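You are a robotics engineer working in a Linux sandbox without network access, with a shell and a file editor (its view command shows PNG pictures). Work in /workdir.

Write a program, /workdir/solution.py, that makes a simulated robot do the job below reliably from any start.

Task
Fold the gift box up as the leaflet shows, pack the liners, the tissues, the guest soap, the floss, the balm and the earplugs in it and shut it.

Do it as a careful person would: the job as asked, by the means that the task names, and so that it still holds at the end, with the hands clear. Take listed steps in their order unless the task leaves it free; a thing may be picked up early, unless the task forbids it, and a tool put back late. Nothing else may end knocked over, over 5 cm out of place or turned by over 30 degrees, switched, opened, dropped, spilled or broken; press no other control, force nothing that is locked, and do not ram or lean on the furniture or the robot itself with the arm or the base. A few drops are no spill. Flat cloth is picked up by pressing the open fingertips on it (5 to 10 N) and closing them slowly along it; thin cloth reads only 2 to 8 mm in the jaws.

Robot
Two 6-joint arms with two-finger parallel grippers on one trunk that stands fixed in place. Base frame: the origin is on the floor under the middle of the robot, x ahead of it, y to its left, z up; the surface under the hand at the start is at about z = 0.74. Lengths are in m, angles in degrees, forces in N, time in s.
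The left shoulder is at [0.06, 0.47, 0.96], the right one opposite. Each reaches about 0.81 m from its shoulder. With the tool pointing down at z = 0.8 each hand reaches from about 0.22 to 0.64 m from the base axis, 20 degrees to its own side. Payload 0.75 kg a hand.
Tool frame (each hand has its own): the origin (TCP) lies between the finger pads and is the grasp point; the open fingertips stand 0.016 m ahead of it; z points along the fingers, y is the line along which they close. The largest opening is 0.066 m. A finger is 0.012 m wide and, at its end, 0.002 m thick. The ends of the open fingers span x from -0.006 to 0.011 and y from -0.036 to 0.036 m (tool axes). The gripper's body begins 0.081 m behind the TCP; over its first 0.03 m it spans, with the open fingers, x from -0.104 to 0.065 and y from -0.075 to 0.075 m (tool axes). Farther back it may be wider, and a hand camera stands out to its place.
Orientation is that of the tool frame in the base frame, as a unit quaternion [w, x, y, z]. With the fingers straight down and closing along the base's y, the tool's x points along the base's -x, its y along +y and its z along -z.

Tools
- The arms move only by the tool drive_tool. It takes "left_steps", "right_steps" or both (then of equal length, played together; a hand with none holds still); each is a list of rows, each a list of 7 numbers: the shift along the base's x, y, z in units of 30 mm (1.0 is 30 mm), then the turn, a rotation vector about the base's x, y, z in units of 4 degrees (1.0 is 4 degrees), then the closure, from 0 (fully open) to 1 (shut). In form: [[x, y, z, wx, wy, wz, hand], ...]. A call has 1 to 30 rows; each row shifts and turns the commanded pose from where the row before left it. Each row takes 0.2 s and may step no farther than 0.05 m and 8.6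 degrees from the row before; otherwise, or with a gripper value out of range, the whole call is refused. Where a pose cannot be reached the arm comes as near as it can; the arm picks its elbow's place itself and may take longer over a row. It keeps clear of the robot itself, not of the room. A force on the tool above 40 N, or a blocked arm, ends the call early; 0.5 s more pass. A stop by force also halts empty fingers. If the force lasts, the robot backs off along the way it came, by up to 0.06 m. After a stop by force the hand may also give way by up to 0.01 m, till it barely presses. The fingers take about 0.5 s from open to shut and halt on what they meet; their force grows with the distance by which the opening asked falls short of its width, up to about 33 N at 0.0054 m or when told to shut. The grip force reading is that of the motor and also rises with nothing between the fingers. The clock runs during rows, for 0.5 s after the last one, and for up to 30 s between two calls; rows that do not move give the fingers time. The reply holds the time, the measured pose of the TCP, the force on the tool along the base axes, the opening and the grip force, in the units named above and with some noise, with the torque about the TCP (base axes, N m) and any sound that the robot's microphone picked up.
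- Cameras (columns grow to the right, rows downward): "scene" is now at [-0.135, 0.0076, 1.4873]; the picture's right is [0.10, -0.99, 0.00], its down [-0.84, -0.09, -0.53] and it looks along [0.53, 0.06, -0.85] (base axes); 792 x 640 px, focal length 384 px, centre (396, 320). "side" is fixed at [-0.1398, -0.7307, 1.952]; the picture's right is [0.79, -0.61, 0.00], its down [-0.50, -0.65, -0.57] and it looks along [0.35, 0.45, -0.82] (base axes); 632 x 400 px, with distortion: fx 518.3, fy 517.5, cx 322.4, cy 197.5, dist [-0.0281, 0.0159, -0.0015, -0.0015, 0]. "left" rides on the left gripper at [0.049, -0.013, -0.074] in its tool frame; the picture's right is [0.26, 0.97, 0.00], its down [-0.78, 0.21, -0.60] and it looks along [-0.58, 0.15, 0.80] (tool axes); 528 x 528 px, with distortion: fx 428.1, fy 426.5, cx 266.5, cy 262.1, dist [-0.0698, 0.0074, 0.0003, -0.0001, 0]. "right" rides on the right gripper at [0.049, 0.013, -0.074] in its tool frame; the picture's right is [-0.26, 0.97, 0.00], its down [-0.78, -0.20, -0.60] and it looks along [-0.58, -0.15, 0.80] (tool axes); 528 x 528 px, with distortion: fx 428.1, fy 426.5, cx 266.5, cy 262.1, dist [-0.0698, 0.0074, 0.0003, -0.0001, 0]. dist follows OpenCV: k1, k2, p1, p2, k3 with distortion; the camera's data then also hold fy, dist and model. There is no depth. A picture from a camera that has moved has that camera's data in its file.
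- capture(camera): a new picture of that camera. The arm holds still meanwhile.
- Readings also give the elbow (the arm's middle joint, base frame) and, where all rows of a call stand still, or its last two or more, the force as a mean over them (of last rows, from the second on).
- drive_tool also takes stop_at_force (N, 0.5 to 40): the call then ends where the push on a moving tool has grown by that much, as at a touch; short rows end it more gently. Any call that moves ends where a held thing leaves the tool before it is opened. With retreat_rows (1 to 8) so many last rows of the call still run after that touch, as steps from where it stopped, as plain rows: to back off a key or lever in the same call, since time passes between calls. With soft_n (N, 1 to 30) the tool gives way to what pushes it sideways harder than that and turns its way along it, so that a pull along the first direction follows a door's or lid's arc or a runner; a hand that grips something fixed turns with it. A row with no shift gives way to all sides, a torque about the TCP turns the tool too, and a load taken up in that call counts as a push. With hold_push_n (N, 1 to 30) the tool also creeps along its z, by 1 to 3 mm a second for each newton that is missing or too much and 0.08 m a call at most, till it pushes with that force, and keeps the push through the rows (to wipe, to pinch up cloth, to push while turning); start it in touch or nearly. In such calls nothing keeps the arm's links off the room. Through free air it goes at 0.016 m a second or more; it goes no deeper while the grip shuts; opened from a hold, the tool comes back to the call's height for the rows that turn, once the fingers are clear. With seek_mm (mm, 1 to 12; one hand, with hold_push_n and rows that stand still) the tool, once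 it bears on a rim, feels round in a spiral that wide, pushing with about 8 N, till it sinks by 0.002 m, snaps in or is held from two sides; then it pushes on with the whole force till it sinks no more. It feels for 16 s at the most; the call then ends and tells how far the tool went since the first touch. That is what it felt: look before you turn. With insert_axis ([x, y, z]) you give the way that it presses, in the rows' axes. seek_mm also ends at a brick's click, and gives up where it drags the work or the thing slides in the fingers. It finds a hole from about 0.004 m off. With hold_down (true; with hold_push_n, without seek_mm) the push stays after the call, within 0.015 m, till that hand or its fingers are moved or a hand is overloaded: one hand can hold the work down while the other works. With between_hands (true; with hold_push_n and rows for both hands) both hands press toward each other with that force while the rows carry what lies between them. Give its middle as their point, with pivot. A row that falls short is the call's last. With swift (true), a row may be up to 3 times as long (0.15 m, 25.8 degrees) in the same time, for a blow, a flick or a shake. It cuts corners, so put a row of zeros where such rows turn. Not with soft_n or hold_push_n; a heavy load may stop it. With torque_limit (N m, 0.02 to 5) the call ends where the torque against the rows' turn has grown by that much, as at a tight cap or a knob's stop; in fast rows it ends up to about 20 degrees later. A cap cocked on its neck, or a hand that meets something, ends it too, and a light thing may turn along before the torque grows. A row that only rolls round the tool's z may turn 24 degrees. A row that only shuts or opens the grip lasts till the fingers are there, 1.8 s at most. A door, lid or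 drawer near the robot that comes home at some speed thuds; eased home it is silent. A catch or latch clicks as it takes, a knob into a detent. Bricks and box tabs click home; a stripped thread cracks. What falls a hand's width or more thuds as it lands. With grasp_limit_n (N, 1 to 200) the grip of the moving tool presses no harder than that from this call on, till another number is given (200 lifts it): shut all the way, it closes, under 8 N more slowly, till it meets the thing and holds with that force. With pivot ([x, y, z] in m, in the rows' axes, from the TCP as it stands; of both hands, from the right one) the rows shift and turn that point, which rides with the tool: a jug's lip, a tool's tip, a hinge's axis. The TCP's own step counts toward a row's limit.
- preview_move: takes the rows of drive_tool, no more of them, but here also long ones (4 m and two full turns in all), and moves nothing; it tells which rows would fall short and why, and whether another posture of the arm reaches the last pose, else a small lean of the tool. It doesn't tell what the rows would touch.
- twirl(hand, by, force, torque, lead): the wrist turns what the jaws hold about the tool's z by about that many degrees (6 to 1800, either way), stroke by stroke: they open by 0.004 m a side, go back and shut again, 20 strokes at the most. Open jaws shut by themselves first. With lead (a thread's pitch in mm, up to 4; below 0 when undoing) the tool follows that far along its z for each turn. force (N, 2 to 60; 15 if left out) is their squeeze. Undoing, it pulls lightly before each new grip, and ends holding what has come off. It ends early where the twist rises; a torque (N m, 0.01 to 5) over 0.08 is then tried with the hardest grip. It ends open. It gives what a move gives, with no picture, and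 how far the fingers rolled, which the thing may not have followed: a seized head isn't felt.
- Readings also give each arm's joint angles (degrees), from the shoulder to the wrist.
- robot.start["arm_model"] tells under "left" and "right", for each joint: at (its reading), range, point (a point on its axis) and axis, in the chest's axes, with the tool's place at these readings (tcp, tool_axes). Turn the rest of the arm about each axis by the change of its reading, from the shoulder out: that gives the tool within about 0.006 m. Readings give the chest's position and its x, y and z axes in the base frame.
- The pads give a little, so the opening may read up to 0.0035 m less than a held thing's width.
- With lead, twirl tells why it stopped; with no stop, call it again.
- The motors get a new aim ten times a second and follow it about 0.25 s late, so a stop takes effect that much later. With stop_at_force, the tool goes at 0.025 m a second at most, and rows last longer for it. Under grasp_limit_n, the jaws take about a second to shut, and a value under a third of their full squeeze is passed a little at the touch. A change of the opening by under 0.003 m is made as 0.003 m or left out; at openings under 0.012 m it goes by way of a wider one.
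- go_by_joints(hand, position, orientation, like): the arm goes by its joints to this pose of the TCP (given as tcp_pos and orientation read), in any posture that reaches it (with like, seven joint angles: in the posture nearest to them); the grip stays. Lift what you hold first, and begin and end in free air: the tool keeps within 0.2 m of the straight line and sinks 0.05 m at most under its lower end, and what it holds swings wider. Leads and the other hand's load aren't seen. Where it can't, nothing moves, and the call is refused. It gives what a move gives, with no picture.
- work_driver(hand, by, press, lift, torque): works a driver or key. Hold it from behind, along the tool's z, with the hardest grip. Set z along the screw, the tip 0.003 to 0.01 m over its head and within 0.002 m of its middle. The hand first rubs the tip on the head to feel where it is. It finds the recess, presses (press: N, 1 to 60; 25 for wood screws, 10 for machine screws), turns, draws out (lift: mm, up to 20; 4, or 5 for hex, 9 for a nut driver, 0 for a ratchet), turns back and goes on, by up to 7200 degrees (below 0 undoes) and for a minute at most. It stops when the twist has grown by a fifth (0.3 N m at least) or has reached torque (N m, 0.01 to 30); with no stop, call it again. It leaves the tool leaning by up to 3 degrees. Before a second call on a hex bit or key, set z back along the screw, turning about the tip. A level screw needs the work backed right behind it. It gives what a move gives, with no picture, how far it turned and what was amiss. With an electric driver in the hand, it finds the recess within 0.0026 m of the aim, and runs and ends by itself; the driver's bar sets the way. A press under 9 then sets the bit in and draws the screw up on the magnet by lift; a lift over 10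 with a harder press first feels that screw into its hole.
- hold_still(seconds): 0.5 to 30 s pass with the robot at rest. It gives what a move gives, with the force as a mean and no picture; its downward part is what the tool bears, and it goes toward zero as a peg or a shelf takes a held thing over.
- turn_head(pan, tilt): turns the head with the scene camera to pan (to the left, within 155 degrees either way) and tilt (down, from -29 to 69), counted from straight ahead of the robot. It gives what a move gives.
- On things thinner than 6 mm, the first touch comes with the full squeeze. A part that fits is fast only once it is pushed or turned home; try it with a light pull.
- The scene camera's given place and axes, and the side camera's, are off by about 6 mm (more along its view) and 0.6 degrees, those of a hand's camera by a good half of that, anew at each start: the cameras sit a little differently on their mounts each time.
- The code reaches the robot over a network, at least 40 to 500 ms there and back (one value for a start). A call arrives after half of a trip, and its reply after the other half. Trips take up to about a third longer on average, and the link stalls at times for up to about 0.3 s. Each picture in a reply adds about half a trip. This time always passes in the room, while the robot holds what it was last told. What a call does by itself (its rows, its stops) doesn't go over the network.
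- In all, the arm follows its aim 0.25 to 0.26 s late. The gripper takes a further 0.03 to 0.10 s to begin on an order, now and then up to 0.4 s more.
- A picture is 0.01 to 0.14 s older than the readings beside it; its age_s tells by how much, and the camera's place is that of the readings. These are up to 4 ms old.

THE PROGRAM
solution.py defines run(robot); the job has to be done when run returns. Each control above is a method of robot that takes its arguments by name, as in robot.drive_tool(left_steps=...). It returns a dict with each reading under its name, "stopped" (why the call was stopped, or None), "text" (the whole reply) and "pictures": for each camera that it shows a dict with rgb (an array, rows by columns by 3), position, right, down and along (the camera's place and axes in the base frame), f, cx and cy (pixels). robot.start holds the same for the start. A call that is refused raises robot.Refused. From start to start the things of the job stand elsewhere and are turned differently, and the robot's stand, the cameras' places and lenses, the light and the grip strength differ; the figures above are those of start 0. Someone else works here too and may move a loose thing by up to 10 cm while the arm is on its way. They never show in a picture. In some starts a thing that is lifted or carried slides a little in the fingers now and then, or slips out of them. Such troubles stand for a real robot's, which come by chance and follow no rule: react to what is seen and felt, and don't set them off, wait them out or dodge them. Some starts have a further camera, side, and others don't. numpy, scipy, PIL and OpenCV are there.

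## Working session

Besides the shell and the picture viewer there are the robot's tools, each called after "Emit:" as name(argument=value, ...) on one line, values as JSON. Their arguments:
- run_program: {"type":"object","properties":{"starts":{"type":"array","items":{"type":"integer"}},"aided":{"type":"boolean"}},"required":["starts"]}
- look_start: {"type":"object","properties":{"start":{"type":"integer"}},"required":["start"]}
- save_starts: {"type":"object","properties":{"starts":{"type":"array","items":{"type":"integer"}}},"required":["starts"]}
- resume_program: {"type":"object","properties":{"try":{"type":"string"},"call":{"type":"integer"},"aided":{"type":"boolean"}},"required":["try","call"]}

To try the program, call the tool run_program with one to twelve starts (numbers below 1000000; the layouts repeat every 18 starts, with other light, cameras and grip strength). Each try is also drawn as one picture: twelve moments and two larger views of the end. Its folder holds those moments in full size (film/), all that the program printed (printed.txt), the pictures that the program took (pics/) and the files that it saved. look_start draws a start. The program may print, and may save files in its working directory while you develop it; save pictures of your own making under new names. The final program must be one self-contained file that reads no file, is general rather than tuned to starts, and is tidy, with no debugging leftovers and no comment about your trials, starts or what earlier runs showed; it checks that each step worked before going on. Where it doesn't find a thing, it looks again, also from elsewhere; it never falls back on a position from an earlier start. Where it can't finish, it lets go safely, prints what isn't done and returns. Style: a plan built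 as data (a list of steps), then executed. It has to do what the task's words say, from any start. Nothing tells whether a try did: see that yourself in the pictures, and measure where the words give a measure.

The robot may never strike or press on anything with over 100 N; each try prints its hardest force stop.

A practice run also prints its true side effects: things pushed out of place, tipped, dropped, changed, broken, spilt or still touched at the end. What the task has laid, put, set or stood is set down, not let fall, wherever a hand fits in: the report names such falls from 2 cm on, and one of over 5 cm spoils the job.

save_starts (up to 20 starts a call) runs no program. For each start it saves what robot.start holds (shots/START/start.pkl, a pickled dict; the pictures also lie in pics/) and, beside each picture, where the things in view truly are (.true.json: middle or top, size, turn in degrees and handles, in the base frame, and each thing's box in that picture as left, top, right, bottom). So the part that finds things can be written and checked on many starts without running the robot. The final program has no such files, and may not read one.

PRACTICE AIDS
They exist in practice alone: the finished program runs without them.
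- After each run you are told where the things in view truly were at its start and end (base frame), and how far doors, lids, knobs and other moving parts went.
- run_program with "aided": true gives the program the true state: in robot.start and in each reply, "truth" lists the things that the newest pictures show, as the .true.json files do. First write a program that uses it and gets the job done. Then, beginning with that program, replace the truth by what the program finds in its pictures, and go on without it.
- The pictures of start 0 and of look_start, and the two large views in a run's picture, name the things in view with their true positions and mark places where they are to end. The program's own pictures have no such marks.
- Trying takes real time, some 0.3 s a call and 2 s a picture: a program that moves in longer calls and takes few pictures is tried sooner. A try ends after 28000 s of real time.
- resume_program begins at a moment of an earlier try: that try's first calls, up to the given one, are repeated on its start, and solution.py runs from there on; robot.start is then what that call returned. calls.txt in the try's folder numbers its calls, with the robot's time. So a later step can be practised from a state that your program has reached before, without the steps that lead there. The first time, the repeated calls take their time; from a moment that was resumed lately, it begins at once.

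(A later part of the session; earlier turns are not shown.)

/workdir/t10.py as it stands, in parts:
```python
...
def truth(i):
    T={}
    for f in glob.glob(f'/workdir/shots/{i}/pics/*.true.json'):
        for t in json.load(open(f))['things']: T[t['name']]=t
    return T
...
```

```bash
cd /workdir; cat src/x_dev.py; cat exp.py; cat off.py; cat show.py; cat t10.py; ls runs | tail -5; nproc; free -g
```

```text
# ---- development harness
import pickle, os, time, sys
np.set_printoptions(precision=1, suppress=True, linewidth=200)
_log = None
def log(*a):
    global _log
    _log = _log or open('log.txt', 'w')
    print(*a, file=_log, flush=True)

class Counting:
    def __init__(self, robot, n=0):
        self.robot, self.n, self.start, self.Refused, self.truth = robot, n, robot.start, robot.Refused, None
    def __getattr__(self, name):
        def call(**k):
            r = getattr(self.robot, name)(**k); self.n += 1
            if 'truth' in r: self.truth = r['truth']
            odd = [l for l in r.get('text', '').splitlines() if not re.match(r'(clock|left|right|chest|head pan|stops so far)', l)]
            if odd and name != 'capture': log('   #%d %s:' % (self.n, name), ' | '.join(odd)[:300])
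            return r
        return call

def save(body, name, **more):
    S = dict(n=body.robot.n, arms={k: dict(a.__dict__) for k, a in body.arms.items()}, **more)
    def plain(o):
        if isinstance(o, Pose): return ('Pose', o.p, o.R)
        if isinstance(o, Aim): return ('Aim', plain(o.pose), o.gap, o.push)
        if isinstance(o, Box): return ('Box', plain(o.pose), o.folds)
        if isinstance(o, dict): return {k: plain(v) for k, v in o.items()}
        return o
    pickle.dump(plain(S), open(name + '.pkl', 'wb')); log('saved', name, 'at call', body.robot.n)

def unplain(o):
    if isinstance(o, tuple) and len(o) and isinstance(o[0], str) and o[0] == 'Pose': return Pose(o[1], o[2])
    if isinstance(o, tuple) and len(o) and isinstance(o[0], str) and o[0] == 'Box': return Box(unplain(o[1]), o[2])
    if isinstance(o, tuple) and len(o) and isinstance(o[0], str) and o[0] == 'Aim': return Aim(unplain(o[1]), o[2], o[3])
    if isinstance(o, dict): return {k: unplain(v) for k, v in o.items()}
    return o

def restore(robot, path):
    S = unplain(pickle.load(open('/workdir/runs/' + path + '.pkl', 'rb')))
    body = Body.__new__(Body); body.robot = Counting(robot, S['n']); body.stops = []; body.clicks = 0
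    body.arms = {k: Arm(k) for k in S['arms']}; body.left, body.right = body.arms['left'], body.arms['right']
    for k, a in body.arms.items(): a.__dict__.update(S['arms'][k]); a.aim = a.aim if isinstance(a.aim, Aim) else Aim(a.aim, OPENING)
    return body, S

SHORT = {'front wall': 'front', 'wall top': 'rim', 'inner wall': 'inner', 'back wall': 'back', 'lid': 'lid', 'lid flap': 'flap'}
for _w, _s in (('left', '+'), ('right', '-')):
    SHORT.update({_w + ' side': 'side' + _s, _w + ' front ear': 'front ear' + _s, _w + ' back ear': 'back ear' + _s, _w + ' lid wing': 'wing' + _s})

def true_state(body):
    T = {t['name']: t for t in body.robot.truth or []}
    folds = {SHORT[n[9:]]: t['now'] for n, t in T.items() if 'now' in t}
    return T.get('gift box'), folds

def peek(body, tag='', cams=('scene',)):
    folds = {}; b = None
    for c in cams:
        body.robot.capture(camera=c); bb, f = true_state(body); folds.update(f); b = bb or b
    log(tag, 'call', body.robot.n, 'box', b and (b['centre'], b['yaw'], b['tilt']), {k: v for k, v in folds.items() if abs(v) > 0.5})
    return folds

def look(body, arm):
    p = Picture(body.robot.capture(camera=arm.name)['pictures'][arm.name]); p.arm = arm
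    p.joints = arm.refined(arm.joints, p.given @ arm.drawn_mount.inverse()); p.pose = arm.true_pose(p.joints) @ arm.mount()
    return p

def dev_calibrate(body, count=7):
    blank, _ = search_blank(Picture(body.robot.start['pictures']['scene']))
    parks = {a: Pose((0.33, 0.42 * a.side, 1.02), DOWN) for a in body.arms.values()}
    for a in parks: body.send_to(a, parks[a])
    rng = np.random.default_rng(1); views = []; fing = {}; arms = list(body.arms.values())
    for arm in (body.right, body.left):
        k = 0
        while k < count:
            R = from_vector(np.r_[rng.uniform(-40, 40, 2), 0]) @ rot_z(rng.uniform(-90, 90) - arm.side * 30) @ DOWN
            cam = Pose((0, 0, 0), R) @ arm.mount()
            if cam.R[2, 2] > -0.65: continue
            tgt = blank([rng.uniform(-.07, .07), rng.uniform(0.05, 0.13), 0])
            pose = Pose(tgt - cam.R[:, 2] * (rng.uniform(0.2, 0.33) if k > 1 else .34) - cam.p, R); q = arm.joints_for(pose); p = pose.p
            if not arm.reaches(pose) or q[2] < 35 or not 25 < q[4] < 112 or abs(q[3]) > 70 or abs(q[5]) > 130 or p[2] < .83 or not .28 < p[0] < .47 or not .27 < (p - .2 * R[:, 2])[0] < .5: continue
            body.move({arm: [Aim(pose, OPENING)] * 3}); pic = look(body, arm)
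            m, miss = match_flat(pic, blank, (60, 45, 30, 20, 12, 6, 3, 2) if k < 2 else (25, 12, 6, 3, 2))
            log(arm.name, 'servo', (arm.pose.p - pose.p) / MM, 'miss', miss)
            if miss < .4: views.append((pic, m)); k += 1; blank, ms = calibrate(arms, views, blank, fing)
        pics = [v[0] for v in views if v[0].arm is arm]; fing[arm] = (pics[0], match_fingers(arm, pics))
        body.move({arm: [Aim(parks[arm], OPENING)]})
    blank, ms = calibrate(arms, views, blank, fing); log(np.array(ms) * 10, blank.p / MM, yaw_of(blank)); log(body.left.errors, body.right.errors)
    return blank


def tip(arm, finger=0):
    return arm.pose([FINGERTIP[0], finger * arm.gap / 2, FINGERTIP[2]])

def true_box(body, box, cams=('scene',), tag=''):
    T = {}
    for c in cams:
        body.robot.capture(camera=c); T.update({t['name']: t for t in body.robot.truth})
    folds = {SHORT[n[9:]]: t['now'] for n, t in T.items() if 'now' in t}
    new = box.changed(folds); b = T.get('gift box')
    if b:
        pts = [(SHORT[n[9:]], np.array(t['centre'])) for n, t in T.items() if 'now' in t]
        fr = Box(Pose(), new.folds).frames()
        def mid(n): o = PANELS[n][3]; return fr[n]((o.min(0) + o.max(0)) / 2)
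        pts = [(mid(n), c) for n, c in pts if n in ('front', 'back', 'lid', 'flap', 'side+', 'side-', 'rim')] + [(np.zeros(3), np.array(b['centre']))] * 2
        y0 = wrap(b['yaw'] + 180)
        x = least_squares(lambda v: np.r_[np.concatenate([(on_table(*v)(m) - c)[:2] / MM for m, c in pts]), v[2] - y0], [*b['centre'][:2], y0], loss='soft_l1').x
        new.pose = on_table(*x)
    log(tag, 'call', body.robot.n, 'box', new.pose.p[:2] / MM, round(yaw_of(new.pose), 1), 'tilt', b and b['tilt'], {k: v for k, v in folds.items() if abs(v) > 0.5})
    return new

def clearance(a, b):
    A, B = hand_points(a), hand_points(b)
    return round(cKDTree(A).query(B)[0].min() / MM), round(deck_clearance(np.vstack([A, B])) / MM)

WR = []
class DevJob(Job):
    cams = ('scene',)
    def move(self, ways, **o):
        n = max(len(w) for w in ways.values()); cs = []
        for i in range(n):
            g = lambda arm: (lambda a: a[0] if isinstance(a, tuple) else a)(ways[arm][min(i, len(ways[arm]) - 1)]) if arm in ways else arm.aim
            cs.append(clearance(g(self.left), g(self.right)))
        cs = np.array(cs)
        if cs.min() < 12: log('   CLOSE hands/deck', cs.min(0), 'at', cs.argmin(0), 'of', n)
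        for arm, w in ways.items():
            bad = [i for i, a in enumerate(w) if not arm.reaches((a[0] if isinstance(a, tuple) else a).pose)]
            if bad: log('   UNREACHABLE', arm.name, bad)
        n = len(self.body.stops)
        try: self.body.move(ways, **o)
        finally:
            for w in self.body.stops[n:]: log('   STOP', w[:150])
            r = self.body.reply
            WR.append({k: (a.joints.copy(), a.force.copy(), np.array(r[k + '_moment']), a.inverse(a.told), a.sure) for k, a in self.body.arms.items()})
            pickle.dump(WR, open('wr.pkl', 'wb'))
    def note(self, tag, cams=None):
        L, R = self.left, self.right
        log('  ', tag, 't', round(self.body.reply['clock']), 'L', (L.pose.p - L.aim.pose.p) / MM, L.force, round(L.gap / MM), 'R', (R.pose.p - R.aim.pose.p) / MM, R.force, round(R.gap / MM),
            [l for l in self.body.reply['text'].splitlines() if 'sound' in l.lower() or 'click' in l.lower()])
        return true_box(self.body, self.box, cams or self.cams, '     ')
    def see(self, tag='', cams=None):
        self.box = true_box(self.body, self.box, cams or self.cams, tag)
    def save(self, name): save(self.body, name, box=self.box)
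def resume(robot, path):
    body, S = restore(robot, path); return DevJob(body, S['box'])

def errs(j): log('   err', *[(a.pose.p - a.aim.pose.p) / MM for a in (j.left, j.right)])
def run(robot):
    j=resume(robot,'077_start16/held'); L,R=j.left,j.right
    j.cams=('scene',); j.see('begin'); g=L.aim.pushing((0,0,0)).opened(.032)
    j.body.send_to(R,Pose(R.pose.p+[0,-.02,.02],R.pose.R)); j.note('sync')
    lift,fold,rise,lower,free=j.shut_ways()
    j.move({R:R.way_to(lift[0],TABLE+.16)+lift}); j.note('lifted')
    j.move({R:fold+rise}); j.note('risen',('scene','right'))
    j.move({L:[g.opened(0)]+[g]*3+[g.shifted(UP*.04+j.box.pose.R[:,1]*.005),g.shifted(UP*.08+j.box.pose.R[:,1]*.28)]})
    j.move({R:lower}); j.note('low',('scene','right'))
    j.move({R:free[:3]}); j.note('freed')
    j.move({R:free[3:]}); j.note('pressed',('scene','right'))
    j.move({R:j.lifting(R,TABLE+.15)}); j.note('off')
    j.body.take(j.body.robot.hold_still(seconds=10)); j.note('rested',('scene','right')); j.save('shut')
# offline harness
exec(''.join(open(f).read() for f in sorted(__import__('glob').glob('/workdir/src/[a-x]_*.py'))))
class FakeBody:
    def __init__(s):
        s.left,s.right=Arm('left'),Arm('right'); s.arms={'left':s.left,'right':s.right}
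def ojob(x,y,yaw=0,folds={}): return Job(FakeBody(),Box(on_table(x,y,yaw),folds))
def report(tag,j,holder,spots,way,boxes=()):
    t=time.time(); card=np.vstack([b.raised_points() for b in (j.box,*boxes)]); w=j.other(holder)
    try: a=holding_aim(holder,[(j.box.pose([x*MM,y*MM,CARD]),g*MM) for x,y,g in spots],way,card)
    except Trouble as e: print(tag,e); return
    c=np.array([clearance(a,aim_of(l)) for l in way]); z=-a.pose.R[:,2]
    print(tag,'spot',j.box.pose.inverse()(a.pose([FINGERTIP[0],0,FINGERTIP[2]]))[:2]/MM,'lean %.0f az %.0f'%(np.degrees(np.arccos(z[2])),np.degrees(np.arctan2(z[1],z[0]))),'flip',np.sign(a.pose.R[:,0]@(z*[1,1,0])),'hands/deck',c.min(0),'card',round(cKDTree(card).query(hand_points(a))[0].min()/MM) if len(card) else 0,'unreach',[i for i,l in enumerate(way) if not w.reaches(aim_of(l).pose)],len(way),'%.1fs'%(time.time()-t))
import sys,glob,cv2,numpy as np,os
# show.py pattern cols scale [first last]  -> v/a.png from the newest run (or RUN=...)
d=os.environ.get('RUN') or sorted(glob.glob('/workdir/runs/*'),key=os.path.getmtime)[-1]
F=sorted(f for p in sys.argv[1].split(',') for f in glob.glob(f'{d}/pics/*{p}*.png') if '/000_' not in f); cols=int(sys.argv[2]); sc=float(sys.argv[3])
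if len(sys.argv)>4: F=eval('F['+sys.argv[4]+']') if ':' in sys.argv[4] else [F[int(i)] for i in sys.argv[4].split(',')]
ims=[]
for f in F:
    im=cv2.imread(f)
    if 'left' in f or 'right' in f: im=cv2.rotate(im,cv2.ROTATE_180)
    elif 'scene' in f:
        c=eval(os.environ.get('CROP','(330,130,680,480)')); im=im[c[1]:c[3],c[0]:c[2]]
    im=cv2.resize(im,(int(528*sc),int(528*sc)),interpolation=cv2.INTER_AREA if im.shape[0]>528*sc else cv2.INTER_CUBIC); cv2.putText(im,os.path.basename(f)[:-4],(3,14),0,.5,(0,255,255),1); ims.append(im)
while len(ims)%cols: ims.append(ims[0]*0)
cv2.imwrite('/workdir/v/a.png',np.vstack([np.hstack(ims[i:i+cols]) for i in range(0,len(ims),cols)]))
exec(''.join(open(f'src/{n}.py').read() for n in('a_geometry','b_arms','c_box','d_sight')))
import pickle,json,glob,time
np.set_printoptions(precision=2,suppress=True,linewidth=200)
def truth(i):
    T={}
    for f in glob.glob(f'/workdir/shots/{i}/pics/*.true.json'):
        for t in json.load(open(f))['things']: T[t['name']]=t
    return T
if __name__=='__main__':
  for i in range(18):
    d=pickle.load(open(f'shots/{i}/start.pkl','rb')); b=truth(i)['gift box']; t=time.time()
    p=Picture(d['pictures']['scene']); pose,sc=search_blank(p); m,miss=match_flat(p,pose,(6,3,2))
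    print(i,(pose.p-b['centre'])[:2]*1e3,wrap(yaw_of(pose)-b['yaw']-180),round(sc,2),len(m[0]),round(miss,2),round(time.time()-t,1),end=' | ' if i%2==0 else '\n')
  for st in('16','6','13'):
    D=pickle.load(open(f'runs/003_start{st}/calib.pkl','rb')); d=pickle.load(open(f'shots/{st}/start.pkl','rb')); blank,_=search_blank(Picture(d['pictures']['scene']))
    arms=[Arm('left'),Arm('right')]; views=[]; fing={}; t=time.time()
    for arm in arms[::-1]:
        for e in [e for e in D['log'] if e['h']==arm.name][:8]:
            p=Picture(e['pic']); p.arm=arm; arm.read(e['r']); p.joints=arm.refined(arm.joints,p.given@arm.drawn_mount.inverse()); p.pose=arm.true_pose(p.joints)@arm.mount()
            n=sum(v[0].arm is arm for v in views)
            m,miss=match_flat(p,blank,(60,45,30,20,12,6,3,2) if n<2 else (25,12,6,3,2))
            if miss<.4: views.append((p,m)); blank,ms=calibrate(arms,views,blank,fing)
            else: print('bad',miss)
        pics=[v[0] for v in views if v[0].arm is arm]; fing[arm]=(pics[0],match_fingers(arm,pics))
    blank,ms=calibrate(arms,views,blank,fing); b=D['T']['gift box']
    print(st,(blank.p-b['centre'])[:2]*1e3,wrap(yaw_of(blank)-b['yaw']-180),np.array(ms),time.time()-t); print(arms[0].errors,arms[1].errors,[np.median(np.abs(edge_misses(fing[a][0],a.mount(),fing[a][1]))) for a in arms])
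074_start16
075_start16
076_start16
077_start16
078_start16
2
               total        used        free      shared  buff/cache   available
Mem:               3           0           3           0           0           3
Swap:              0           0           0
```

View /workdir/start0/pics/000_scene.png

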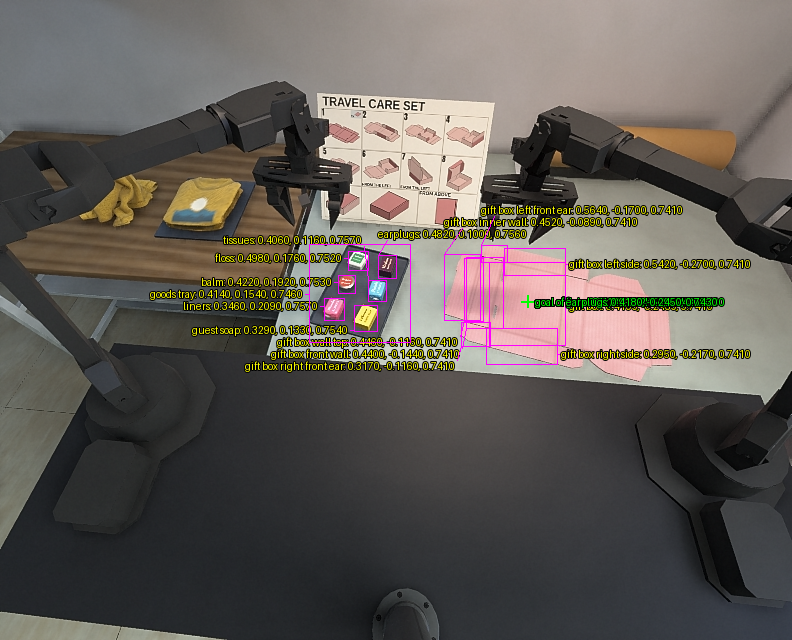

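```bash
cd /workdir; python3 - <<'E'
from t10 import *
for i in range(18):
    T=truth(i)
    if i==0:
        for k,t in T.items(): print(k,{a:b for a,b in t.items() if a not in('name','box')})
    b=T['gift box']; tr=[t for k,t in T.items() if 'tray' in k]
    print(i,'box',np.array(b['centre'][:2])*1e3,b['yaw'],'tray',tr and (np.array(tr[0]['centre'][:2])*1e3,tr[0]['yaw']), 'side' if glob.glob(f'shots/{i}/pics/*side.png') else '')
    print('     ',' '.join('%s(%.0f,%.0f,%.0f)'%(k[:5],T[k]['centre'][0]*1e3,T[k]['centre'][1]*1e3,T[k]['yaw']) for k in T if any(w in k for w in('liners','tissues','soap','floss','balm','earplugs','leaflet'))))
E
```

```text
gift box {'centre': [0.419, -0.243, 0.741], 'size': [0.203, 0.153, 0.003], 'yaw': 168.0, 'tilt': 0, 'foot_top_z': [0.74, 0.743]}
liners {'centre': [0.346, 0.209, 0.757], 'size': [0.046, 0.035, 0.025], 'yaw': -12.0, 'tilt': 0, 'foot_top_z': [0.744, 0.769]}
gift box inside {'top': [0.418, -0.245, 0.743], 'size': [0.176, 0.116], 'yaw': 168.0}
tissues {'centre': [0.406, 0.116, 0.757], 'size': [0.046, 0.035, 0.025], 'yaw': -8.0, 'tilt': 0, 'foot_top_z': [0.744, 0.769]}
guest soap {'centre': [0.329, 0.133, 0.754], 'size': [0.05, 0.036, 0.02], 'yaw': -16.0, 'tilt': 0, 'foot_top_z': [0.744, 0.764]}
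floss {'centre': [0.498, 0.176, 0.752], 'size': [0.04, 0.044, 0.017], 'yaw': -107.0, 'tilt': 0, 'foot_top_z': [0.744, 0.761]}
balm {'centre': [0.422, 0.192, 0.753], 'size': [0.041, 0.041, 0.019], 'yaw': -92.0, 'tilt': 0, 'foot_top_z': [0.744, 0.763]}
earplugs {'centre': [0.482, 0.1, 0.756], 'size': [0.048, 0.034, 0.024], 'yaw': -10.0, 'tilt': 0, 'foot_top_z': [0.744, 0.768]}
gift box front wall {'centre': [0.44, -0.144, 0.741], 'moves': 'turns', 'axis': [0.98, -0.21, 0.0], 'pivot': [0.435, -0.169, 0.741], 'now': -0.0, 'shut_open': [90.0, 0.0]}
gift box wall top {'centre': [0.446, -0.116, 0.741], 'moves': 'turns', 'axis': [0.98, -0.21, 0.0], 'pivot': [0.446, -0.12, 0.741], 'now': -0.0, 'shut_open': [90.0, 0.0]}
gift box right front ear {'centre': [0.317, -0.116, 0.741], 'handles': [[0.326, -0.095, 0.741]], 'moves': 'turns', 'axis': [0.98, -0.21, 0.0], 'pivot': [0.31, -0.145, 0.741], 'now': -0.0, 'shut_open': [90.0, 0.0]}
gift box inner wall {'centre': [0.452, -0.089, 0.741], 'handles': [[0.456, -0.073, 0.741]], 'moves': 'turns', 'axis': [0.98, -0.21, 0.0], 'pivot': [0.447, -0.113, 0.741], 'now': -0.0, 'shut_open': [90.0, 0.0]}
gift box right side {'centre': [0.295, -0.217, 0.741], 'moves': 'turns', 'axis': [0.21, 0.98, 0.0], 'pivot': [0.319, -0.222, 0.741], 'now': 0.0, 'shut_open': [90.0, 0.0]}
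goods tray {'centre': [0.414, 0.154, 0.746], 'size': [0.17, 0.25, 0.012], 'yaw': -102.0, 'tilt': 0, 'foot_top_z': [0.74, 0.752]}
gift box left front ear {'centre': [0.564, -0.17, 0.741], 'handles': [[0.559, -0.146, 0.741]], 'moves': 'turns', 'axis': [0.98, -0.21, 0.0], 'pivot': [0.558, -0.199, 0.741], 'now': -0.0, 'shut_open': [90.0, 0.0]}
gift box left side {'centre': [0.542, -0.27, 0.741], 'moves': 'turns', 'axis': [-0.21, -0.98, 0.0], 'pivot': [0.518, -0.265, 0.741], 'now': 0.0, 'shut_open': [90.0, 0.0]}
0 box [ 419. -243.] 168.0 tray (array([414., 154.]), -102.0) side
      liner(346,209,-12) tissu(406,116,-8) guest(329,133,-16) floss(498,176,-107) balm(422,192,-92) earpl(482,100,-10)
1 box [ 377. -150.] -161.0 tray (array([379., 200.]), -45.0) side
      liner(297,172,45) tissu(407,173,49) guest(352,117,41) floss(406,283,-50) balm(351,227,-35) earpl(461,228,47)
2 box [ 410. -216.] 147.0 tray (array([419., 124.]), -173.0) side
      liner(449,206,-83) tissu(380,119,-79) guest(372,197,-87) floss(467,51,-178) balm(458,128,-163) earpl(389,42,-81)
3 box [ 428. -247.] -175.0 tray (array([419., 103.]), -103.0) side
      liner(352,158,-13) tissu(411,65,-9) guest(335,82,-17) floss(504,124,-108) balm(428,141,-93) earpl(487,48,-11)
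4 box [311. -92.] -163.0 tray (array([363., 234.]), 170.0) side
      liner(414,304,-100) tissu(324,240,-96) guest(338,317,-104) floss(388,151,165) balm(401,227,-180) earpl(312,164,-98)
5 box [360. -82.] -143.0 tray (array([396., 287.]), 77.0) side
      liner(464,232,167) tissu(404,325,171) guest(480,308,163) floss(311,266,72) balm(387,249,87) earpl(328,342,169)
6 box [397. -96.] -159.0 tray (array([468., 228.]), 169.0) side
      liner(520,298,-101) tissu(430,235,-97) guest(444,312,-105) floss(492,144,164) balm(506,221,179) earpl(415,158,-99)
7 box [ 329. -205.] -180.0 tray (array([430., 102.]), -96.0) side
      liner(356,149,-6) tissu(425,63,-2) guest(348,72,-10) floss(511,132,-101) balm(434,141,-86) earpl(503,55,-4)
8 box [ 451. -179.] 150.0 tray (array([450., 210.]), -87.0) side
      liner(371,245,3) tissu(453,171,7) guest(374,167,-1) floss(526,252,-92) balm(449,249,-77) earpl(530,174,5)
9 box [ 340. -287.] -166.0 tray (array([371., 108.]), 165.0) side
      liner(429,174,-105) tissu(333,118,-101) guest(353,194,-109) floss(389,23,160) balm(409,98,175) earpl(313,43,-103)
10 box [ 386. -197.] -165.0 tray (array([386.,  93.]), -88.0) side
      liner(307,130,2) tissu(387,54,6) guest(309,52,-2) floss(463,134,-93) balm(385,132,-78) earpl(465,56,4)
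11 box [ 344. -209.] -152.0 tray (array([427., 167.]), 5.0) side
      liner(395,86,95) tissu(466,171,99) guest(473,93,91) floss(381,241,0) balm(388,163,15) earpl(459,248,97)
12 box [392. -92.] 175.0 tray [] side
      liner(408,285,-23) tissu(450,183,-19) guest(377,213,-27) floss(552,224,-118) balm(480,255,-103) earpl(521,153,-21)
13 box [ 351. -198.] -160.0 tray (array([407., 119.]), -96.0) side
      liner(334,166,-6) tissu(403,80,-2) guest(325,88,-10) floss(489,149,-101) balm(411,157,-86) earpl(481,72,-4)
14 box [ 327. -191.] 180.0 tray (array([380., 158.]), -155.0) side
      liner(383,246,-65) tissu(345,142,-61) guest(312,213,-69) floss(449,104,-160) balm(416,175,-145) earpl(378,71,-63)
15 box [ 412. -143.] 164.0 tray (array([479., 239.]), -173.0) side
      liner(508,321,-83) tissu(441,234,-79) guest(431,312,-87) floss(528,166,-178) balm(518,244,-163) earpl(450,157,-81)
16 box [ 339. -138.] -178.0 tray (array([367., 173.]), 92.0) side
      liner(446,136,-178) tissu(365,212,-174) guest(444,214,178) floss(290,132,87) balm(368,134,102) earpl(288,210,-176)
17 box [ 446. -280.] 175.0 tray (array([425.,  92.]), -69.0) side
      liner(338,100,21) tissu(439,56,25) guest(366,28,17) floss(484,156,-74) balm(411,128,-59) earpl(512,84,23)
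```

```bash
cd /workdir; ls runs/040_start16; grep -l "pry_side" runs/*/*.py 2>/dev/null | tail -3; for r in 036 037 038 039 040; do echo == $r; cat runs/${r}_start16/log.txt | cut -c1-220 | head -30; done
```

```text
calls.txt
film
film.png
log.txt
pics
printed.txt
sides.pkl
solution.py
runs/025_start16/solution.py
runs/026_start16/solution.py
runs/027_start16/solution.py
== 036
   force 8 wait 0 t 358 L [-0.9 -2.5 -0.4] [-9.1 12.6 19.2] 60 R [1.2 3.  5.3] [11.4  5.1  0.8] 20 []
      call 138 box [ 352.9 -222.7] 2.5 tilt 0 {'side+': 136.5, 'front ear-': -1.0, 'back ear+': -2.7, 'front ear+': -2.6, 'side-': 75.6}
set call 141 box [ 353.  -222.7] 2.5 tilt 0 {'front ear-': -1.0, 'side+': 80.2, 'side-': 75.6, 'back ear+': -1.1, 'front ear+': -1.1}
   force 8 wait 28 t 396 L [-0.7 -2.8 -0.4] [-5.8  3.1 20.6] 60 R [-0.6  2.2  5. ] [ 4.1 -0.2  0.1] 20 []
      call 146 box [ 352.7 -223.1] 2.2 tilt 0 {'side+': 137.4, 'front ear-': -1.0, 'back ear+': -5.1, 'front ear+': -5.0, 'side-': 75.5}
set call 149 box [ 352.7 -223.1] 2.2 tilt 0 {'front ear-': -1.0, 'side+': 82.1, 'side-': 75.5, 'back ear+': -0.8, 'front ear+': -0.8}
   force 22 wait 28 t 434 L [ 0.2 -2.3 -0.6] [-8.4 -0.1 18.7] 60 R [-5.2  1.2  0.8] [ 8.2 -0.8  3.5] 21 []
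      call 154 box [ 350.9 -224.3] 1.3 tilt 0 {'side+': 144.6, 'front ear-': -1.0, 'back ear+': -19.6, 'front ear+': -19.2, 'side-': 75.5}
set call 157 box [ 350.8 -224.1] 1.3 tilt 0 {'front ear-': -1.0, 'side+': 80.7, 'side-': 75.5, 'back ear+': -7.5, 'front ear+': -7.4}
later call 160 box [ 350.3 -223.9] 1.1 tilt 0 {'front ear-': -0.9, 'side+': 80.7, 'side-': 75.5, 'front ear+': -7.4, 'back ear+': -7.5}
saved plus at call 160
== 037
   force 2 t 472 L [-0.5 -2.1 -0.4] [ 1.  -1.2 19.4] 60 R [-2.   3.3  0.8] [12.5  7.9 -4.7] 30 []
      call 164 box [ 350.2 -223.9] 1.1 tilt 0 {'side+': 98.1, 'front ear-': -0.9, 'back ear+': -7.5, 'front ear+': -7.4, 'side-': 75.5}
set call 167 box [ 350.4 -223.9] 1.1 tilt 0 {'front ear-': -0.9, 'side+': 86.2, 'side-': 75.5, 'back ear+': -7.5, 'front ear+': -7.4}
   force 8 t 481 L [-0.4 -2.  -0.5] [-3.5  1.6 18.2] 60 R [-0.9  1.9  0.9] [ 3.8  1.3 11.7] 21 []
      call 171 box [ 350.4 -223.9] 1.2 tilt 0 {'side+': 142.8, 'front ear-': -0.9, 'back ear+': -14.3, 'front ear+': -14.1, 'side-': 75.4}
set call 174 box [ 350.4 -223.9] 1.1 tilt 0 {'front ear-': -0.9, 'side+': 86.2, 'side-': 75.4, 'back ear+': -7.6, 'front ear+': -7.6}
   force 22 t 491 L [ 0.  -2.1 -0.3] [ -0.2 -13.2  20.6] 61 R [-3.3  1.  -0.8] [ 8.3 -1.2 17.5] 20 []
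      call 178 box [ 350.2 -224.1] 1.0 tilt 0 {'side+': 147.1, 'front ear-': -0.9, 'back ear+': -23.1, 'front ear+': -22.9}
set call 181 box [ 350.3 -223.9] 1.1 tilt 0 {'front ear-': -0.9, 'side+': 87.5, 'side-': 75.4, 'back ear+': -10.5, 'front ear+': -10.4}
later call 184 box [ 350.1 -223.9] 1.0 tilt 0 {'front ear-': -0.9, 'side+': 87.5, 'side-': 75.4, 'front ear+': -10.4, 'back ear+': -10.5}
saved plus at call 184
== 038
B call 192 box [ 379.1 -215.4] -0.4 tilt 0 {'back ear-': -0.9, 'back ear+': -10.5}
side call 199 box [ 377.9 -211. ] -0.3 tilt 0 {'back ear-': -0.9, 'back ear+': -10.5}
E call 205 box [ 353.1 -221. ] 0.4 tilt 0 {'back ear-': -0.9, 'back ear+': -10.5}
saved sides at call 205
ear call 212 box [ 350.9 -217.4] 0.6 tilt 0 {'back ear-': -0.9, 'back ear+': 76.7}
ear call 219 box [ 352.  -212.8] 2.3 tilt 0 {'back ear-': -1.5, 'back ear+': 76.6}
ear call 226 box [ 350.  -208.8] 2.3 tilt 0 {'back ear-': -1.4, 'back ear+': 76.6}
   CLOSE hands/deck [48  5] at [10  1] of 39
ear call 235 box [ 367.  -211.5] 8.3 tilt 0 {'back ear-': -1.2, 'back ear+': 76.4}
saved ears at call 235
straight call 239 box [ 370.2 -210.7] 8.3 tilt 0 {'side+': 88.1, 'back ear+': 76.4, 'front ear+': 78.7}
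straight call 242 box [ 366.  -211.3] 9.0 tilt 0 {'side-': 60.1, 'front ear-': 73.4, 'back ear-': -1.2, 'back ear+': 76.4}
all call 245 box [ 366.  -210.9] 8.9 tilt 0 {'back ear-': -1.2, 'back ear+': 76.4}
saved straight at call 245
== 039
== 040
B call 211 box [ 383.8 -220.7] -0.2 tilt 0 {'back ear-': -0.9, 'back ear+': -10.5}
side call 216 box [ 384.3 -221.9] -0.2 tilt 0 {'front ear+': -10.3, 'side-': 86.2, 'back ear-': -11.7, 'side+': 87.0, 'front ear-': -11.6}
E call 224 box [ 358.  -216.7] 0.6 tilt 0 {'back ear-': -11.7, 'back ear+': -10.5}
saved sides at call 224
ear call 229 box [ 359. -219.] 0.5 tilt 0 {'back ear+': 77.1, 'front ear-': -11.6, 'side+': 78.9, 'side-': 85.9}
ear call 236 box [ 356.8 -213. ] 0.6 tilt 0 {'back ear-': 66.6, 'front ear+': -10.3, 'side+': 78.9, 'side-': 82.5}cat: runs/039_start16/log.txt: No such file or directory
```

```bash
cd /workdir; grep -n "def pry_side" -A32 runs/027_start16/solution.py; sed -n '/^def run/,$p' runs/027_start16/solution.py; cat runs/027_start16/log.txt | cut -c1-200; for r in 028 029 030 031 032 033; do echo == $r; sed -n '/^def run/,$p' runs/${r}_start16/solution.py | head -20 | cut -c1-220; cat runs/${r}_start16/log.txt | cut -c1-180 | head -12; done
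```

```text
730:    def pry_side(self, s, peak=48, push=9, roll=0.2):
731-        """Presses a finger's pad against a flat side's edge and flicks it up, far enough to get under it afterwards."""
732-        arm, crease = self.right, Crease(self.box, 'side' + SIGN[s], 0.0)
733-        offset = np.zeros(3)
734-
735-        def at(angle, beyond=0.0, radial=0.0, down=0.0):
736-            R = hand_axes(self.box.pose.R[:, 0], crease.out * (3 - roll * angle))
737-            force = -radial * crease.radial(angle) + min(angle / 10, 2.5) * crease.tangent(angle) - down * UP
738-            return fingertip_at(crease.outside(angle, SIDE_WIDTH + beyond) + offset, R, s, 0.055, force)
739-
740-        start = at(0, 6 * MM)
741-        self.move({arm: arm.way_to(start, TABLE + 0.1)})
742-        self.against(self.left, arm, [(start.shifted(UP * 0.01), 0.02), (at(0, 6 * MM, down=4), 0.004),
743-                                      (at(0, 0, 3, 4), 0.003), at(0, 0, push, 4)])
744-        offset += crease.out * (crease.out @ (arm.pose.p - arm.aim.pose.p))
745-        self.against(self.left, arm, [at(0, 0, push, 4)] * 2 + [at(0, 0, push)] + [at(angle, 0, push) for angle in span(0, peak, 8)[1:]]
746-                     + [at(peak, 0, push), at(peak - 8, 0, push), at(peak - 16, 0, 5), at(peak - 22, 0, 1), at(20, 10 * MM)])
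747-
748-    def fold_side(self, s, peak=138):
749-        """Takes a side by its raised edge and bends it well over, so that it springs back to nearly upright."""
750-        arm, name = self.right, 'side' + SIGN[s]
751-        crease, first = Crease(self.box, name, -0.02), self.box.folds[name]
752-
753-        def at(angle, beyond=0.0, firm=True):
754-            R = hand_axes(self.box.pose.R[:, 0], crease.out * np.interp(angle, [40, 90], [2, 12]))
755-            if angle < 80:
756-                point = crease.outside(angle, SIDE_WIDTH + beyond) - 11 * MM * UP
757-                point[2] = max(point[2], TABLE + MM)
758-            else:
759-                point = crease.outside(angle, SIDE_WIDTH - 11 * MM)
760-            force = np.interp(angle, [0, 90], [2, 4.5]) * crease.tangent(angle) - np.interp(angle, [30, 70], [4, 0]) * crease.radial(angle)
761-            return fingertip_at(point, R, s, np.interp(angle, [70, 120], [0.055, 0.02]), force * firm)
762-
def run(robot):
    j=resume(robot,'026_start16/sides'); L,R=j.left,j.right
    j.cams=('scene','right')
    j.hold(L,0,.055)
    for s in (1,-1): j.fold_ear('back',s); j.see('ear')
    j.release(L); j.see(); j.save('back')
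    for s in (1,-1): 
        j.hold(L,-s*.055,.158); j.fold_ear('front',s); j.release(L); j.see('ear')
    j.save('ears')
   turned t 356 L [-0.4 -2.  -0.5] [  8.5 -16.7  16.8] 60 R [1.1 0.4 2. ] [10.6  3.  -5.8] 13 []
      call 137 box [ 353.2 -223.3] 2.6 tilt 0 {'back ear+': 47.2, 'side+': 79.7}
   turned t 358 L [-0.4 -2.  -0.6] [ 3.2 -2.  18.4] 60 R [-0.1  1.2  1.7] [-7.7 -5.9  3.5] 13 []
      call 140 box [ 353.2 -223.3] 2.6 tilt 0 {'back ear+': 100.3, 'side+': 78.2, 'front ear-': -1.0}
   CLOSE hands/deck [ 5 66] at [7 0] of 8
   turned t 361 L [-0.5 -2.  -0.5] [ 8.6 -8.4 19.8] 60 R [2.2 1.5 2.1] [-9.5 -5.7  2.2] 13 []
      call 143 box [ 353.2 -223.1] 2.7 tilt 0 {'back ear+': 148.4, 'side+': 75.3, 'front ear-': -1.0}
   CLOSE hands/deck [ 5 66] at [0 0] of 9
ear call 146 box [ 353.2 -223.1] 2.7 tilt 0 {'back ear+': 77.8, 'front ear-': -1.0, 'side+': 72.6, 'side-': 75.5}
   turned t 376 L [-0.5 -2.  -0.6] [ 5.3 -8.9 19. ] 60 R [0.7 1.8 1.3] [-7.3 -3.4  1.1] 13 []
      call 150 box [ 353.3 -223.1] 2.7 tilt 0 {'back ear-': 52.1, 'side-': 80.0, 'front ear-': -1.0}
   turned t 379 L [-0.4 -1.9 -0.5] [-4.5  9.2 18.5] 60 R [0.9 0.8 1.6] [-7.1 -6.9  2.9] 13 []
      call 153 box [ 353.3 -223.1] 2.7 tilt 0 {'back ear-': 97.7, 'side-': 78.0, 'front ear-': -1.0}
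   CLOSE hands/deck [ 1 29] at [7 7] of 8
   turned t 381 L [-0.4 -2.1 -0.6] [ 0.2 -0.6 19.8] 60 R [ 5.2 -0.5  1.7] [10.5 -7.1  8.2] 13 []
      call 156 box [ 353.2 -223.1] 2.6 tilt 0 {'back ear-': 134.2, 'side-': 77.1, 'front ear-': -1.0}
   CLOSE hands/deck [ 1 29] at [0 0] of 9
ear call 159 box [ 353.2 -223.1] 2.7 tilt 0 {'back ear-': 71.3, 'front ear-': -1.0, 'side+': 72.6}
 call 162 box [ 351.2 -219.8] 2.7 tilt 0 {'back ear-': 71.2, 'side-': 74.2, 'front ear-': -1.0, 'side+': 72.6}
saved back at call 162
   CLOSE hands/deck [ 6 22] at [5 0] of 9
   turned t 401 L [-1.5  2.5 -0.6] [-1.   4.4 23.8] 60 R [2.7 0.9 2.2] [ 9.6 11.1 -5.7] 13 []
      call 167 box [ 351.2 -219.9] 2.6 tilt 0 {'front ear+': 49.0, 'front ear-': -1.0, 'side+': 77.4, 'side-': 74.2, 'back ear+': 77.7}
   CLOSE hands/deck [ 4 22] at [1 0] of 9
   turned t 404 L [-1.4  2.5 -0.7] [ 1.7 -1.4 27.5] 60 R [ 3.4 -1.4  2.2] [10.1 11.  -5.2] 13 []
      call 170 box [ 351.3 -219.9] 2.7 tilt 0 {'front ear+': 110.4, 'side+': 76.6, 'front ear-': -1.0, 'back ear+': 77.7, 'side-': 74.2}
   CLOSE hands/deck [ 4 22] at [0 0] of 8
   turned t 407 L [-1.5  2.5 -0.6] [-2.7  9.9 23.1] 60 R [ 4.  -0.7  1.7] [-11.1  -4.7   3.8] 13 []
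      call 173 box [ 351.3 -220. ] 2.7 tilt 0 {'front ear+': 154.8, 'side+': 76.1, 'front ear-': -1.0, 'back ear+': 77.7}
   CLOSE hands/deck [ 3 22] at [7 0] of 9
   CLOSE hands/deck [ 6 23] at [0 0] of 2
ear call 177 box [ 351.1 -218.9] 2.7 tilt 0 {'front ear+': 83.2, 'front ear-': -1.0, 'side+': 73.2, 'back ear+': 77.7, 'side-': 74.2}
   CLOSE hands/deck [  1 129] at [0 2] of 4
== 028
def run(robot):
    j=resume(robot,'027_start16/back'); L,R=j.left,j.right
    j.cams=('scene','right'); j.stand_off(L,R)
    for s in (1,-1): 
        j.hold(L,[(-s*55,y) for y in (102,158)],j.ear_way('front',s)); j.work(R,j.ear_way('front',s)); j.stand_off(L,R); j.see('ear')
    j.save('ears')
    way=j.tilt_way(R,'front',1,-.045); j.hold(L,[(0,98),(0,105)],way); j.work(R,way[:18]); j.note('tilted'); j.against(R,way[18:]); j.stand_off(L,R); j.see('tilt'); j.save('tilt')
    j.cams=('scene',)
    way=j.raise_front_way(); j.hold(R,[(0,-30),(0,-45),(30,-40),(-30,-40)],way); j.work(L,way[:12]); j.note('raising'); j.against(L,way[12:28]); j.note('raised'); j.against(L,way[28:])
    j.stand_off(L,height=TABLE+.16); j.see('front'); j.slide(R,on_table(.335,-.13,0)); j.see('C'); j.save('C')
ear call 172 box [ 351.  -216.8] 2.7 tilt 0 {}
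   CLOSE hands/deck [ 1 10] at [3 1] of 39
== 029
def run(robot):
    j=resume(robot,'027_start16/back'); L,R=j.left,j.right
    j.cams=('scene','right'); j.stand_off(L,R)
    for s in (1,-1): 
        j.hold(L,[(-s*55,158,60),(-s*72,165,35)],j.ear_way('front',s)); j.work(R,j.ear_way('front',s)); j.stand_off(L,R); j.see('ear')
    j.save('ears')
    way=j.tilt_way(R,'front',1,-.045); j.hold(L,[(0,100,50),(0,106,35)],way); j.work(R,way[:18]); j.note('tilted'); j.against(R,way[18:]); j.stand_off(L,R); j.see('tilt'); j.save('tilt')
    j.cams=('scene',)
    way=j.raise_front_way(); j.hold(R,[(0,-30,60),(0,-45,35),(30,-30,50),(-30,-30,50)],way); j.work(L,way[:12]); j.note('raising'); j.against(L,way[12:28]); j.note('raised'); j.against(L,way[28:])
    j.stand_off(L,height=TABLE+.16); j.see('front'); j.slide(R,on_table(.335,-.13,0)); j.see('C'); j.save('C')
ear call 172 box [ 352.1 -216.8] 3.0 tilt 0 {'back ear-': 71.1}
   CLOSE hands/deck [35  5] at [11  1] of 39
   UNREACHABLE right [9]
ear call 182 box [ 353.9 -215.4] 4.4 tilt 0 {'back ear-': 71.0}
saved ears at call 182
   tilted t 480 L [ 1.8 -1.  -0.5] [-1.2  3.5 18.6] 50 R [-3.5  1.2 -1.4] [-16.9 -11.4  -2.9] 2 []
      call 187 box [ 356.5 -199. ] 5.6 tilt 40 {'front': 39.5, 'back ear+': 76.5, 'side+': 85.4, 'front ear+': 80.8, 'front ear-': 74.2, 'back': -1.6}
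tilt call 192 box [ 356.8 -211.7] 6.0 tilt 0 {'front': 8.2, 'back ear-': 71.0}
saved tilt at call 192
   raising t 505 L [2.9 1.4 2.3] [ 11.5 -18.7  -2. ] 51 R [1.1 1.4 0.6] [-4.6 -3.4 23. ] 35 []
      call 196 box [ 357.8 -211.9] 5.8 tilt 0 {'inner': 8.7, 'rim': 9.7, 'back ear+': 72.0, 'front': 51.2, 'back ear-': 71.0, 'front ear+': 78.0, 'front ear-': 74.2}
   raised t 509 L [1.6 0.2 2.6] [-7.5 19.   5.5] 20 R [1.4 1.5 0.4] [-8.9 -4.9 24.6] 35 []
== 030
def run(robot):
    j=resume(robot,'026_start16/sides'); L,R=j.left,j.right
    j.cams=('scene','right'); s=1
    def sway(peak,wait=10):
        crease=Crease(j.box,'side+',-.0)
        def at(angle,firm=True):
            Rm=hand_axes(j.box.pose.R[:,0],crease.out*14)
            return fingertip_at(crease.outside(angle,SIDE_WIDTH-11*MM),Rm,s,.02,4.5*crease.tangent(angle)*firm)
        return [at(62,0).shifted(UP*.03),at(62,0)]+[at(a) for a in span(70,peak,8)]+[at(peak)]*wait, [at(a,0) for a in span(peak,62,15)]+[at(62,0).shifted(UP*.07)]
    j.hold(L,[(-40,102,60),(-55,158,60)],sway(160)[0])
    for peak in (148,158,168):
        a,b=sway(peak); j.work(R,a); j.note('peak %d'%peak); j.against(R,b); j.see('set')
    crease=Crease(j.box,'side+',0); a0=j.box.folds['side+']
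    def inn(angle): return fingertip_at(crease.outside(angle,.04)+CARD*crease.tangent(angle),hand_axes(j.box.pose.R[:,0],-crease.out*3),-1,.03)
    for d in (10,20,35):
        j.work(R,[inn(a0+12).shifted(UP*.03),inn(a0+12)]+[inn(a) for a in span(a0,a0-d,6)]+[inn(a0-d)]*5); j.note('out %d'%d); j.against(R,[inn(a0+12),inn(a0+12).shifted(UP*.05)]); j.see('set')
   peak 148 t 359 L [-0.1 -2.2 -0.2] [-5.3  6.9 17.6] 60 R [1.8 2.9 2.9] [ 5.4  2.5 10. ] 20 []
      call 137 box [ 353.  -222.9] 2.6 tilt 0 {'side+': 139.2, 'front ear-': -1.0, 'back ear+': -6.5, 'front ear+': -6.4, 'side-': 75.6}
set call 140 box [ 353.  -222.9] 2.6 tilt 0 {'front ear-': -1.0, 'side+': 81.3, 'side-': 75.6, 'back ear+': -0.7, 'front ear+': -0.7}
   peak 158 t 369 L [-0.  -2.2 -0.4] [-4.7  5.2 20. ] 60 R [3.1 2.5 6.4] [ 7.8  0.9 14.1] 20 []
      call 144 box [ 352.9 -222.7] 2.5 tilt 0 {'side+': 143.3, 'front ear-': -1.0, 'back ear+': -14.7, 'front ear+': -14.5}
set call 147 box [ 353.  -222.9] 2.6 tilt 0 {'front ear-': -1.0, 'side+': 84.1, 'side-': 75.5, 'back ear+': -1.9, 'front ear+': -1.5}
   peak 168 t 380 L [-0.1 -2.3 -0.4] [-1.9  5.6 20.8] 60 R [ 5.4  3.  10.9] [ 5.9  3.3 18.2] 20 []
      call 151 box [ 353.  -222.9] 2.4 tilt 0 {'side+': 145.4, 'front ear-': -1.0, 'back ear+': -19.8, 'front ear+': -19.5}
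set call 154 box [ 352.9 -223.1] 2.4 tilt 0 {'front ear-': -1.0, 'side+': 83.6, 'side-': 75.5, 'back ear+': -6.4, 'front ear+': -6.2}
   out 10 t 388 L [-0.1 -2.4 -0.3] [ 0.7  1.6 19.8] 60 R [0.3 0.1 0.9] [-11.7  -4.9   1.7] 30 []
      call 158 box [ 352.9 -222.9] 2.5 tilt 0 {'side+': 69.5, 'front ear-': -1.0, 'back ear+': -6.3, 'front ear+': -6.2, 'side-': 75.5}
set call 161 box [ 352.9 -222.9] 2.5 tilt 0 {'front ear-': -1.0, 'side+': 69.0, 'side-': 75.5, 'back ear+': -6.3, 'front ear+': -6.2}
== 031
def run(robot):
    j=resume(robot,'029_start16/C'); L,R=j.left,j.right
    j.cams=('scene',)
    way=j.roll_over_way()
    j.move({R:j.lifting(R,TABLE+.03)})
    a=fingertip_at(j.box.pose([0,-.045,CARD]),hand_axes(j.box.pose.R[:,0],-j.box.pose.R[:,1]*15),gap=.05)
    j.move({R:j.pressing(R,a,18,TABLE+.03)})
    j.move({L:L.way_to(aim_of(way[0]),TABLE+.16)})
    j.against(L,way[:12]); j.note('65')
    j.against(L,way[12:17]); j.note('95')
    j.against(L,way[17:23]); j.note('130')
    j.against(L,way[23:28]); j.note('160')
    j.against(L,way[28:]+way[-1:]*5); j.note('180',('scene','left'))
    a=L.aim.opened(.04).pushing((0,0,0))
    j.move({L:[a]*4+[a.shifted(UP*.08)]}); j.see('end',('scene','left'))
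   65 t 529 L [ 1.5 -1.6  4.5] [-5.5 10.7  7.1] 62 R [2.8 0.6 0.3] [-2.9 -3.6 19.2] 50 []
      call 210 box [ 337.4 -134.4] 1.3 tilt 0 {'inner': 11.8, 'rim': 29.7, 'front': 98.6, 'back ear+': 72.0, 'front ear+': 114.9, 'back ear-': 70.5, 'front ear-': 114.6}
   95 t 531 L [ 1.8 -1.5  5.7] [-3.5 10.9  8.3] 50 R [2.9 0.6 0.3] [-2.3 -2.9 20.1] 50 []
      call 212 box [ 337.4 -134.3] 1.3 tilt 0 {'rim': 45.4, 'inner': 13.1, 'front': 101.6, 'back ear+': 72.0, 'front ear+': 132.0, 'back ear-': 70.5, 'front ear-': 132.1}
   130 t 534 L [ 1.7 -8.1 22.4] [-6.6 15.  17.3] 40 R [3.  0.6 0.2] [-2.  -3.  18.9] 50 []
      call 214 box [ 337.3 -134.1] 1.3 tilt 0 {'inner': 14.3, 'rim': 52.7, 'front': 101.9, 'back ear+': 72.0, 'front ear+': 141.6, 'back ear-': 70.5, 'front ear-': 141.6}
   CLOSE hands/deck [ 4 61] at [4 4] of 5
   160 t 535 L [  1.9 -16.6  34.8] [-7.6 10.1 18.3] 29 R [3.  0.7 0.3] [-2.5 -3.6 20.2] 50 []
      call 216 box [ 337.4 -134.3] 1.3 tilt 0 {'inner': 13.2, 'rim': 56.5, 'front': 101.3, 'back ear+': 72.0, 'back ear-': 70.5, 'front ear+': 144.1, 'front ear-': 144.1}
   CLOSE hands/deck [ 1 59] at [3 4] of 10
   180 t 538 L [  1.7 -16.3  41.9] [  4.9 -19.3  15.7] 7 R [3.  0.8 0.3] [-2.3 -1.8 20.2] 50 []
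      call 219 box [ 337.8 -134.1] 1.2 tilt 0 {'inner': 11.2, 'rim': 79.3, 'front': 82.2, 'back ear+': 72.0, 'front ear+': 130.8, 'back ear-': 70.5, 'front ear-': 130.8, 'side+': 7
== 032
def run(robot):
    j=resume(robot,'029_start16/ears'); L,R=j.left,j.right
    j.cams=('scene',)
    a,b=j.tilt_ways(R,'front',1,-.01); cr=Crease(j.box,'front')
    boxes=[Box(about(cr.origin,cr.axis,-t)@j.box.pose,{**j.box.folds,'front':t}) for t in (25,50,72)]
    j.hold(L,[(0,102,50),(0,106,35)],a,boxes); j.work(R,a[:-7]); j.note('tilted'); j.against(R,a[-7:]); j.stand_off(L); j.move({R:b}); j.stand_off(R); j.see('tilt',('scene','right')); j.save('tilt')
    w=j.curl_way(); j.move({R:R.way_to(aim_of(w[0]),TABLE+.13)}); j.move({R:w[:14]}); j.note('gripped'); j.move({R:w[14:-6]}); j.note('curled'); j.move({R:w[-6:]}); j.stand_off(R,height=TABLE+.14); j.see('curl',('scene',
   tilted t 488 L [ 0.2 -1.6 -1.4] [-1.3  2.3 18.5] 35 R [-2.1  4.8  3.5] [-16.1 -16.    1.1] 2 []
      call 188 box [ 351.3 -167. ] 3.7 tilt 68 {'front': 68.3, 'rim': 1.0, 'side+': 88.3, 'back ear+': 77.5, 'front ear+': 87.7, 'front ear-': 113.1, 'side-': 73.6}
tilt call 197 box [ 358.2 -215. ] 5.4 tilt 0 {'rim': 1.0, 'front': 31.8, 'back ear-': 71.0}
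saved tilt at call 197
   CLOSE hands/deck [  0 118] at [0 0] of 1
   UNREACHABLE right [0]
== 033
def run(robot):
    j=resume(robot,'032_start16/tilt'); L,R=j.left,j.right
    j.cams=('scene',); j.stand_off(L)
    w=j.curl_way(); j.move({R:R.way_to(aim_of(w[0]),TABLE+.09)}); j.move({R:w[:14]}); j.note('gripped'); j.move({R:w[14:-6]}); j.note('curled'); j.move({R:w[-6:]}); j.stand_off(R,height=TABLE+.14); j.see('curl',('scene',
    j.hold(R,[(0,-45,50),(0,-55,35)],[L.aim]); j.slide(R,on_table(.335,-.13,0)); j.see('C'); j.save('C')
   gripped t 522 L [-1.1  1.   0.1] [ 5.7 -4.9 -1.8] 40 R [2.3 1.4 7.7] [ 6.5 12.4  1.2] 2 []
      call 202 box [ 361.7 -216.6] 6.1 tilt 0 {'inner': 26.8, 'rim': 13.9, 'front': 34.6, 'front ear-': 74.1, 'front ear+': 78.2, 'side-': 72.8, 'side+': 78.0}
   curled t 526 L [-1.   1.3  0.5] [ 5.  -4.3 -2. ] 40 R [ 1.7 -0.1  1.9] [1.  2.6 7.3] 2 []
      call 204 box [ 360.2 -220.3] 6.6 tilt 0 {'inner': 109.4, 'front': 26.0, 'rim': 10.6, 'front ear-': 80.8, 'side-': 73.9, 'side+': 78.0, 'back ear-': 70.9}
curl call 209 box [ 360.  -222.7] 6.3 tilt 0 {'back ear-': 70.8, 'back ear+': 77.3}
saved curl at call 209
C call 213 box [ 337.2 -137.4] 5.6 tilt 0 {'back ear+': 77.0, 'back ear-': 70.5, 'side-': 74.0, 'side+': 77.6, 'front': 30.6, 'front ear+': 77.6, 'front ear-': 74.0}
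saved C at call 213
```

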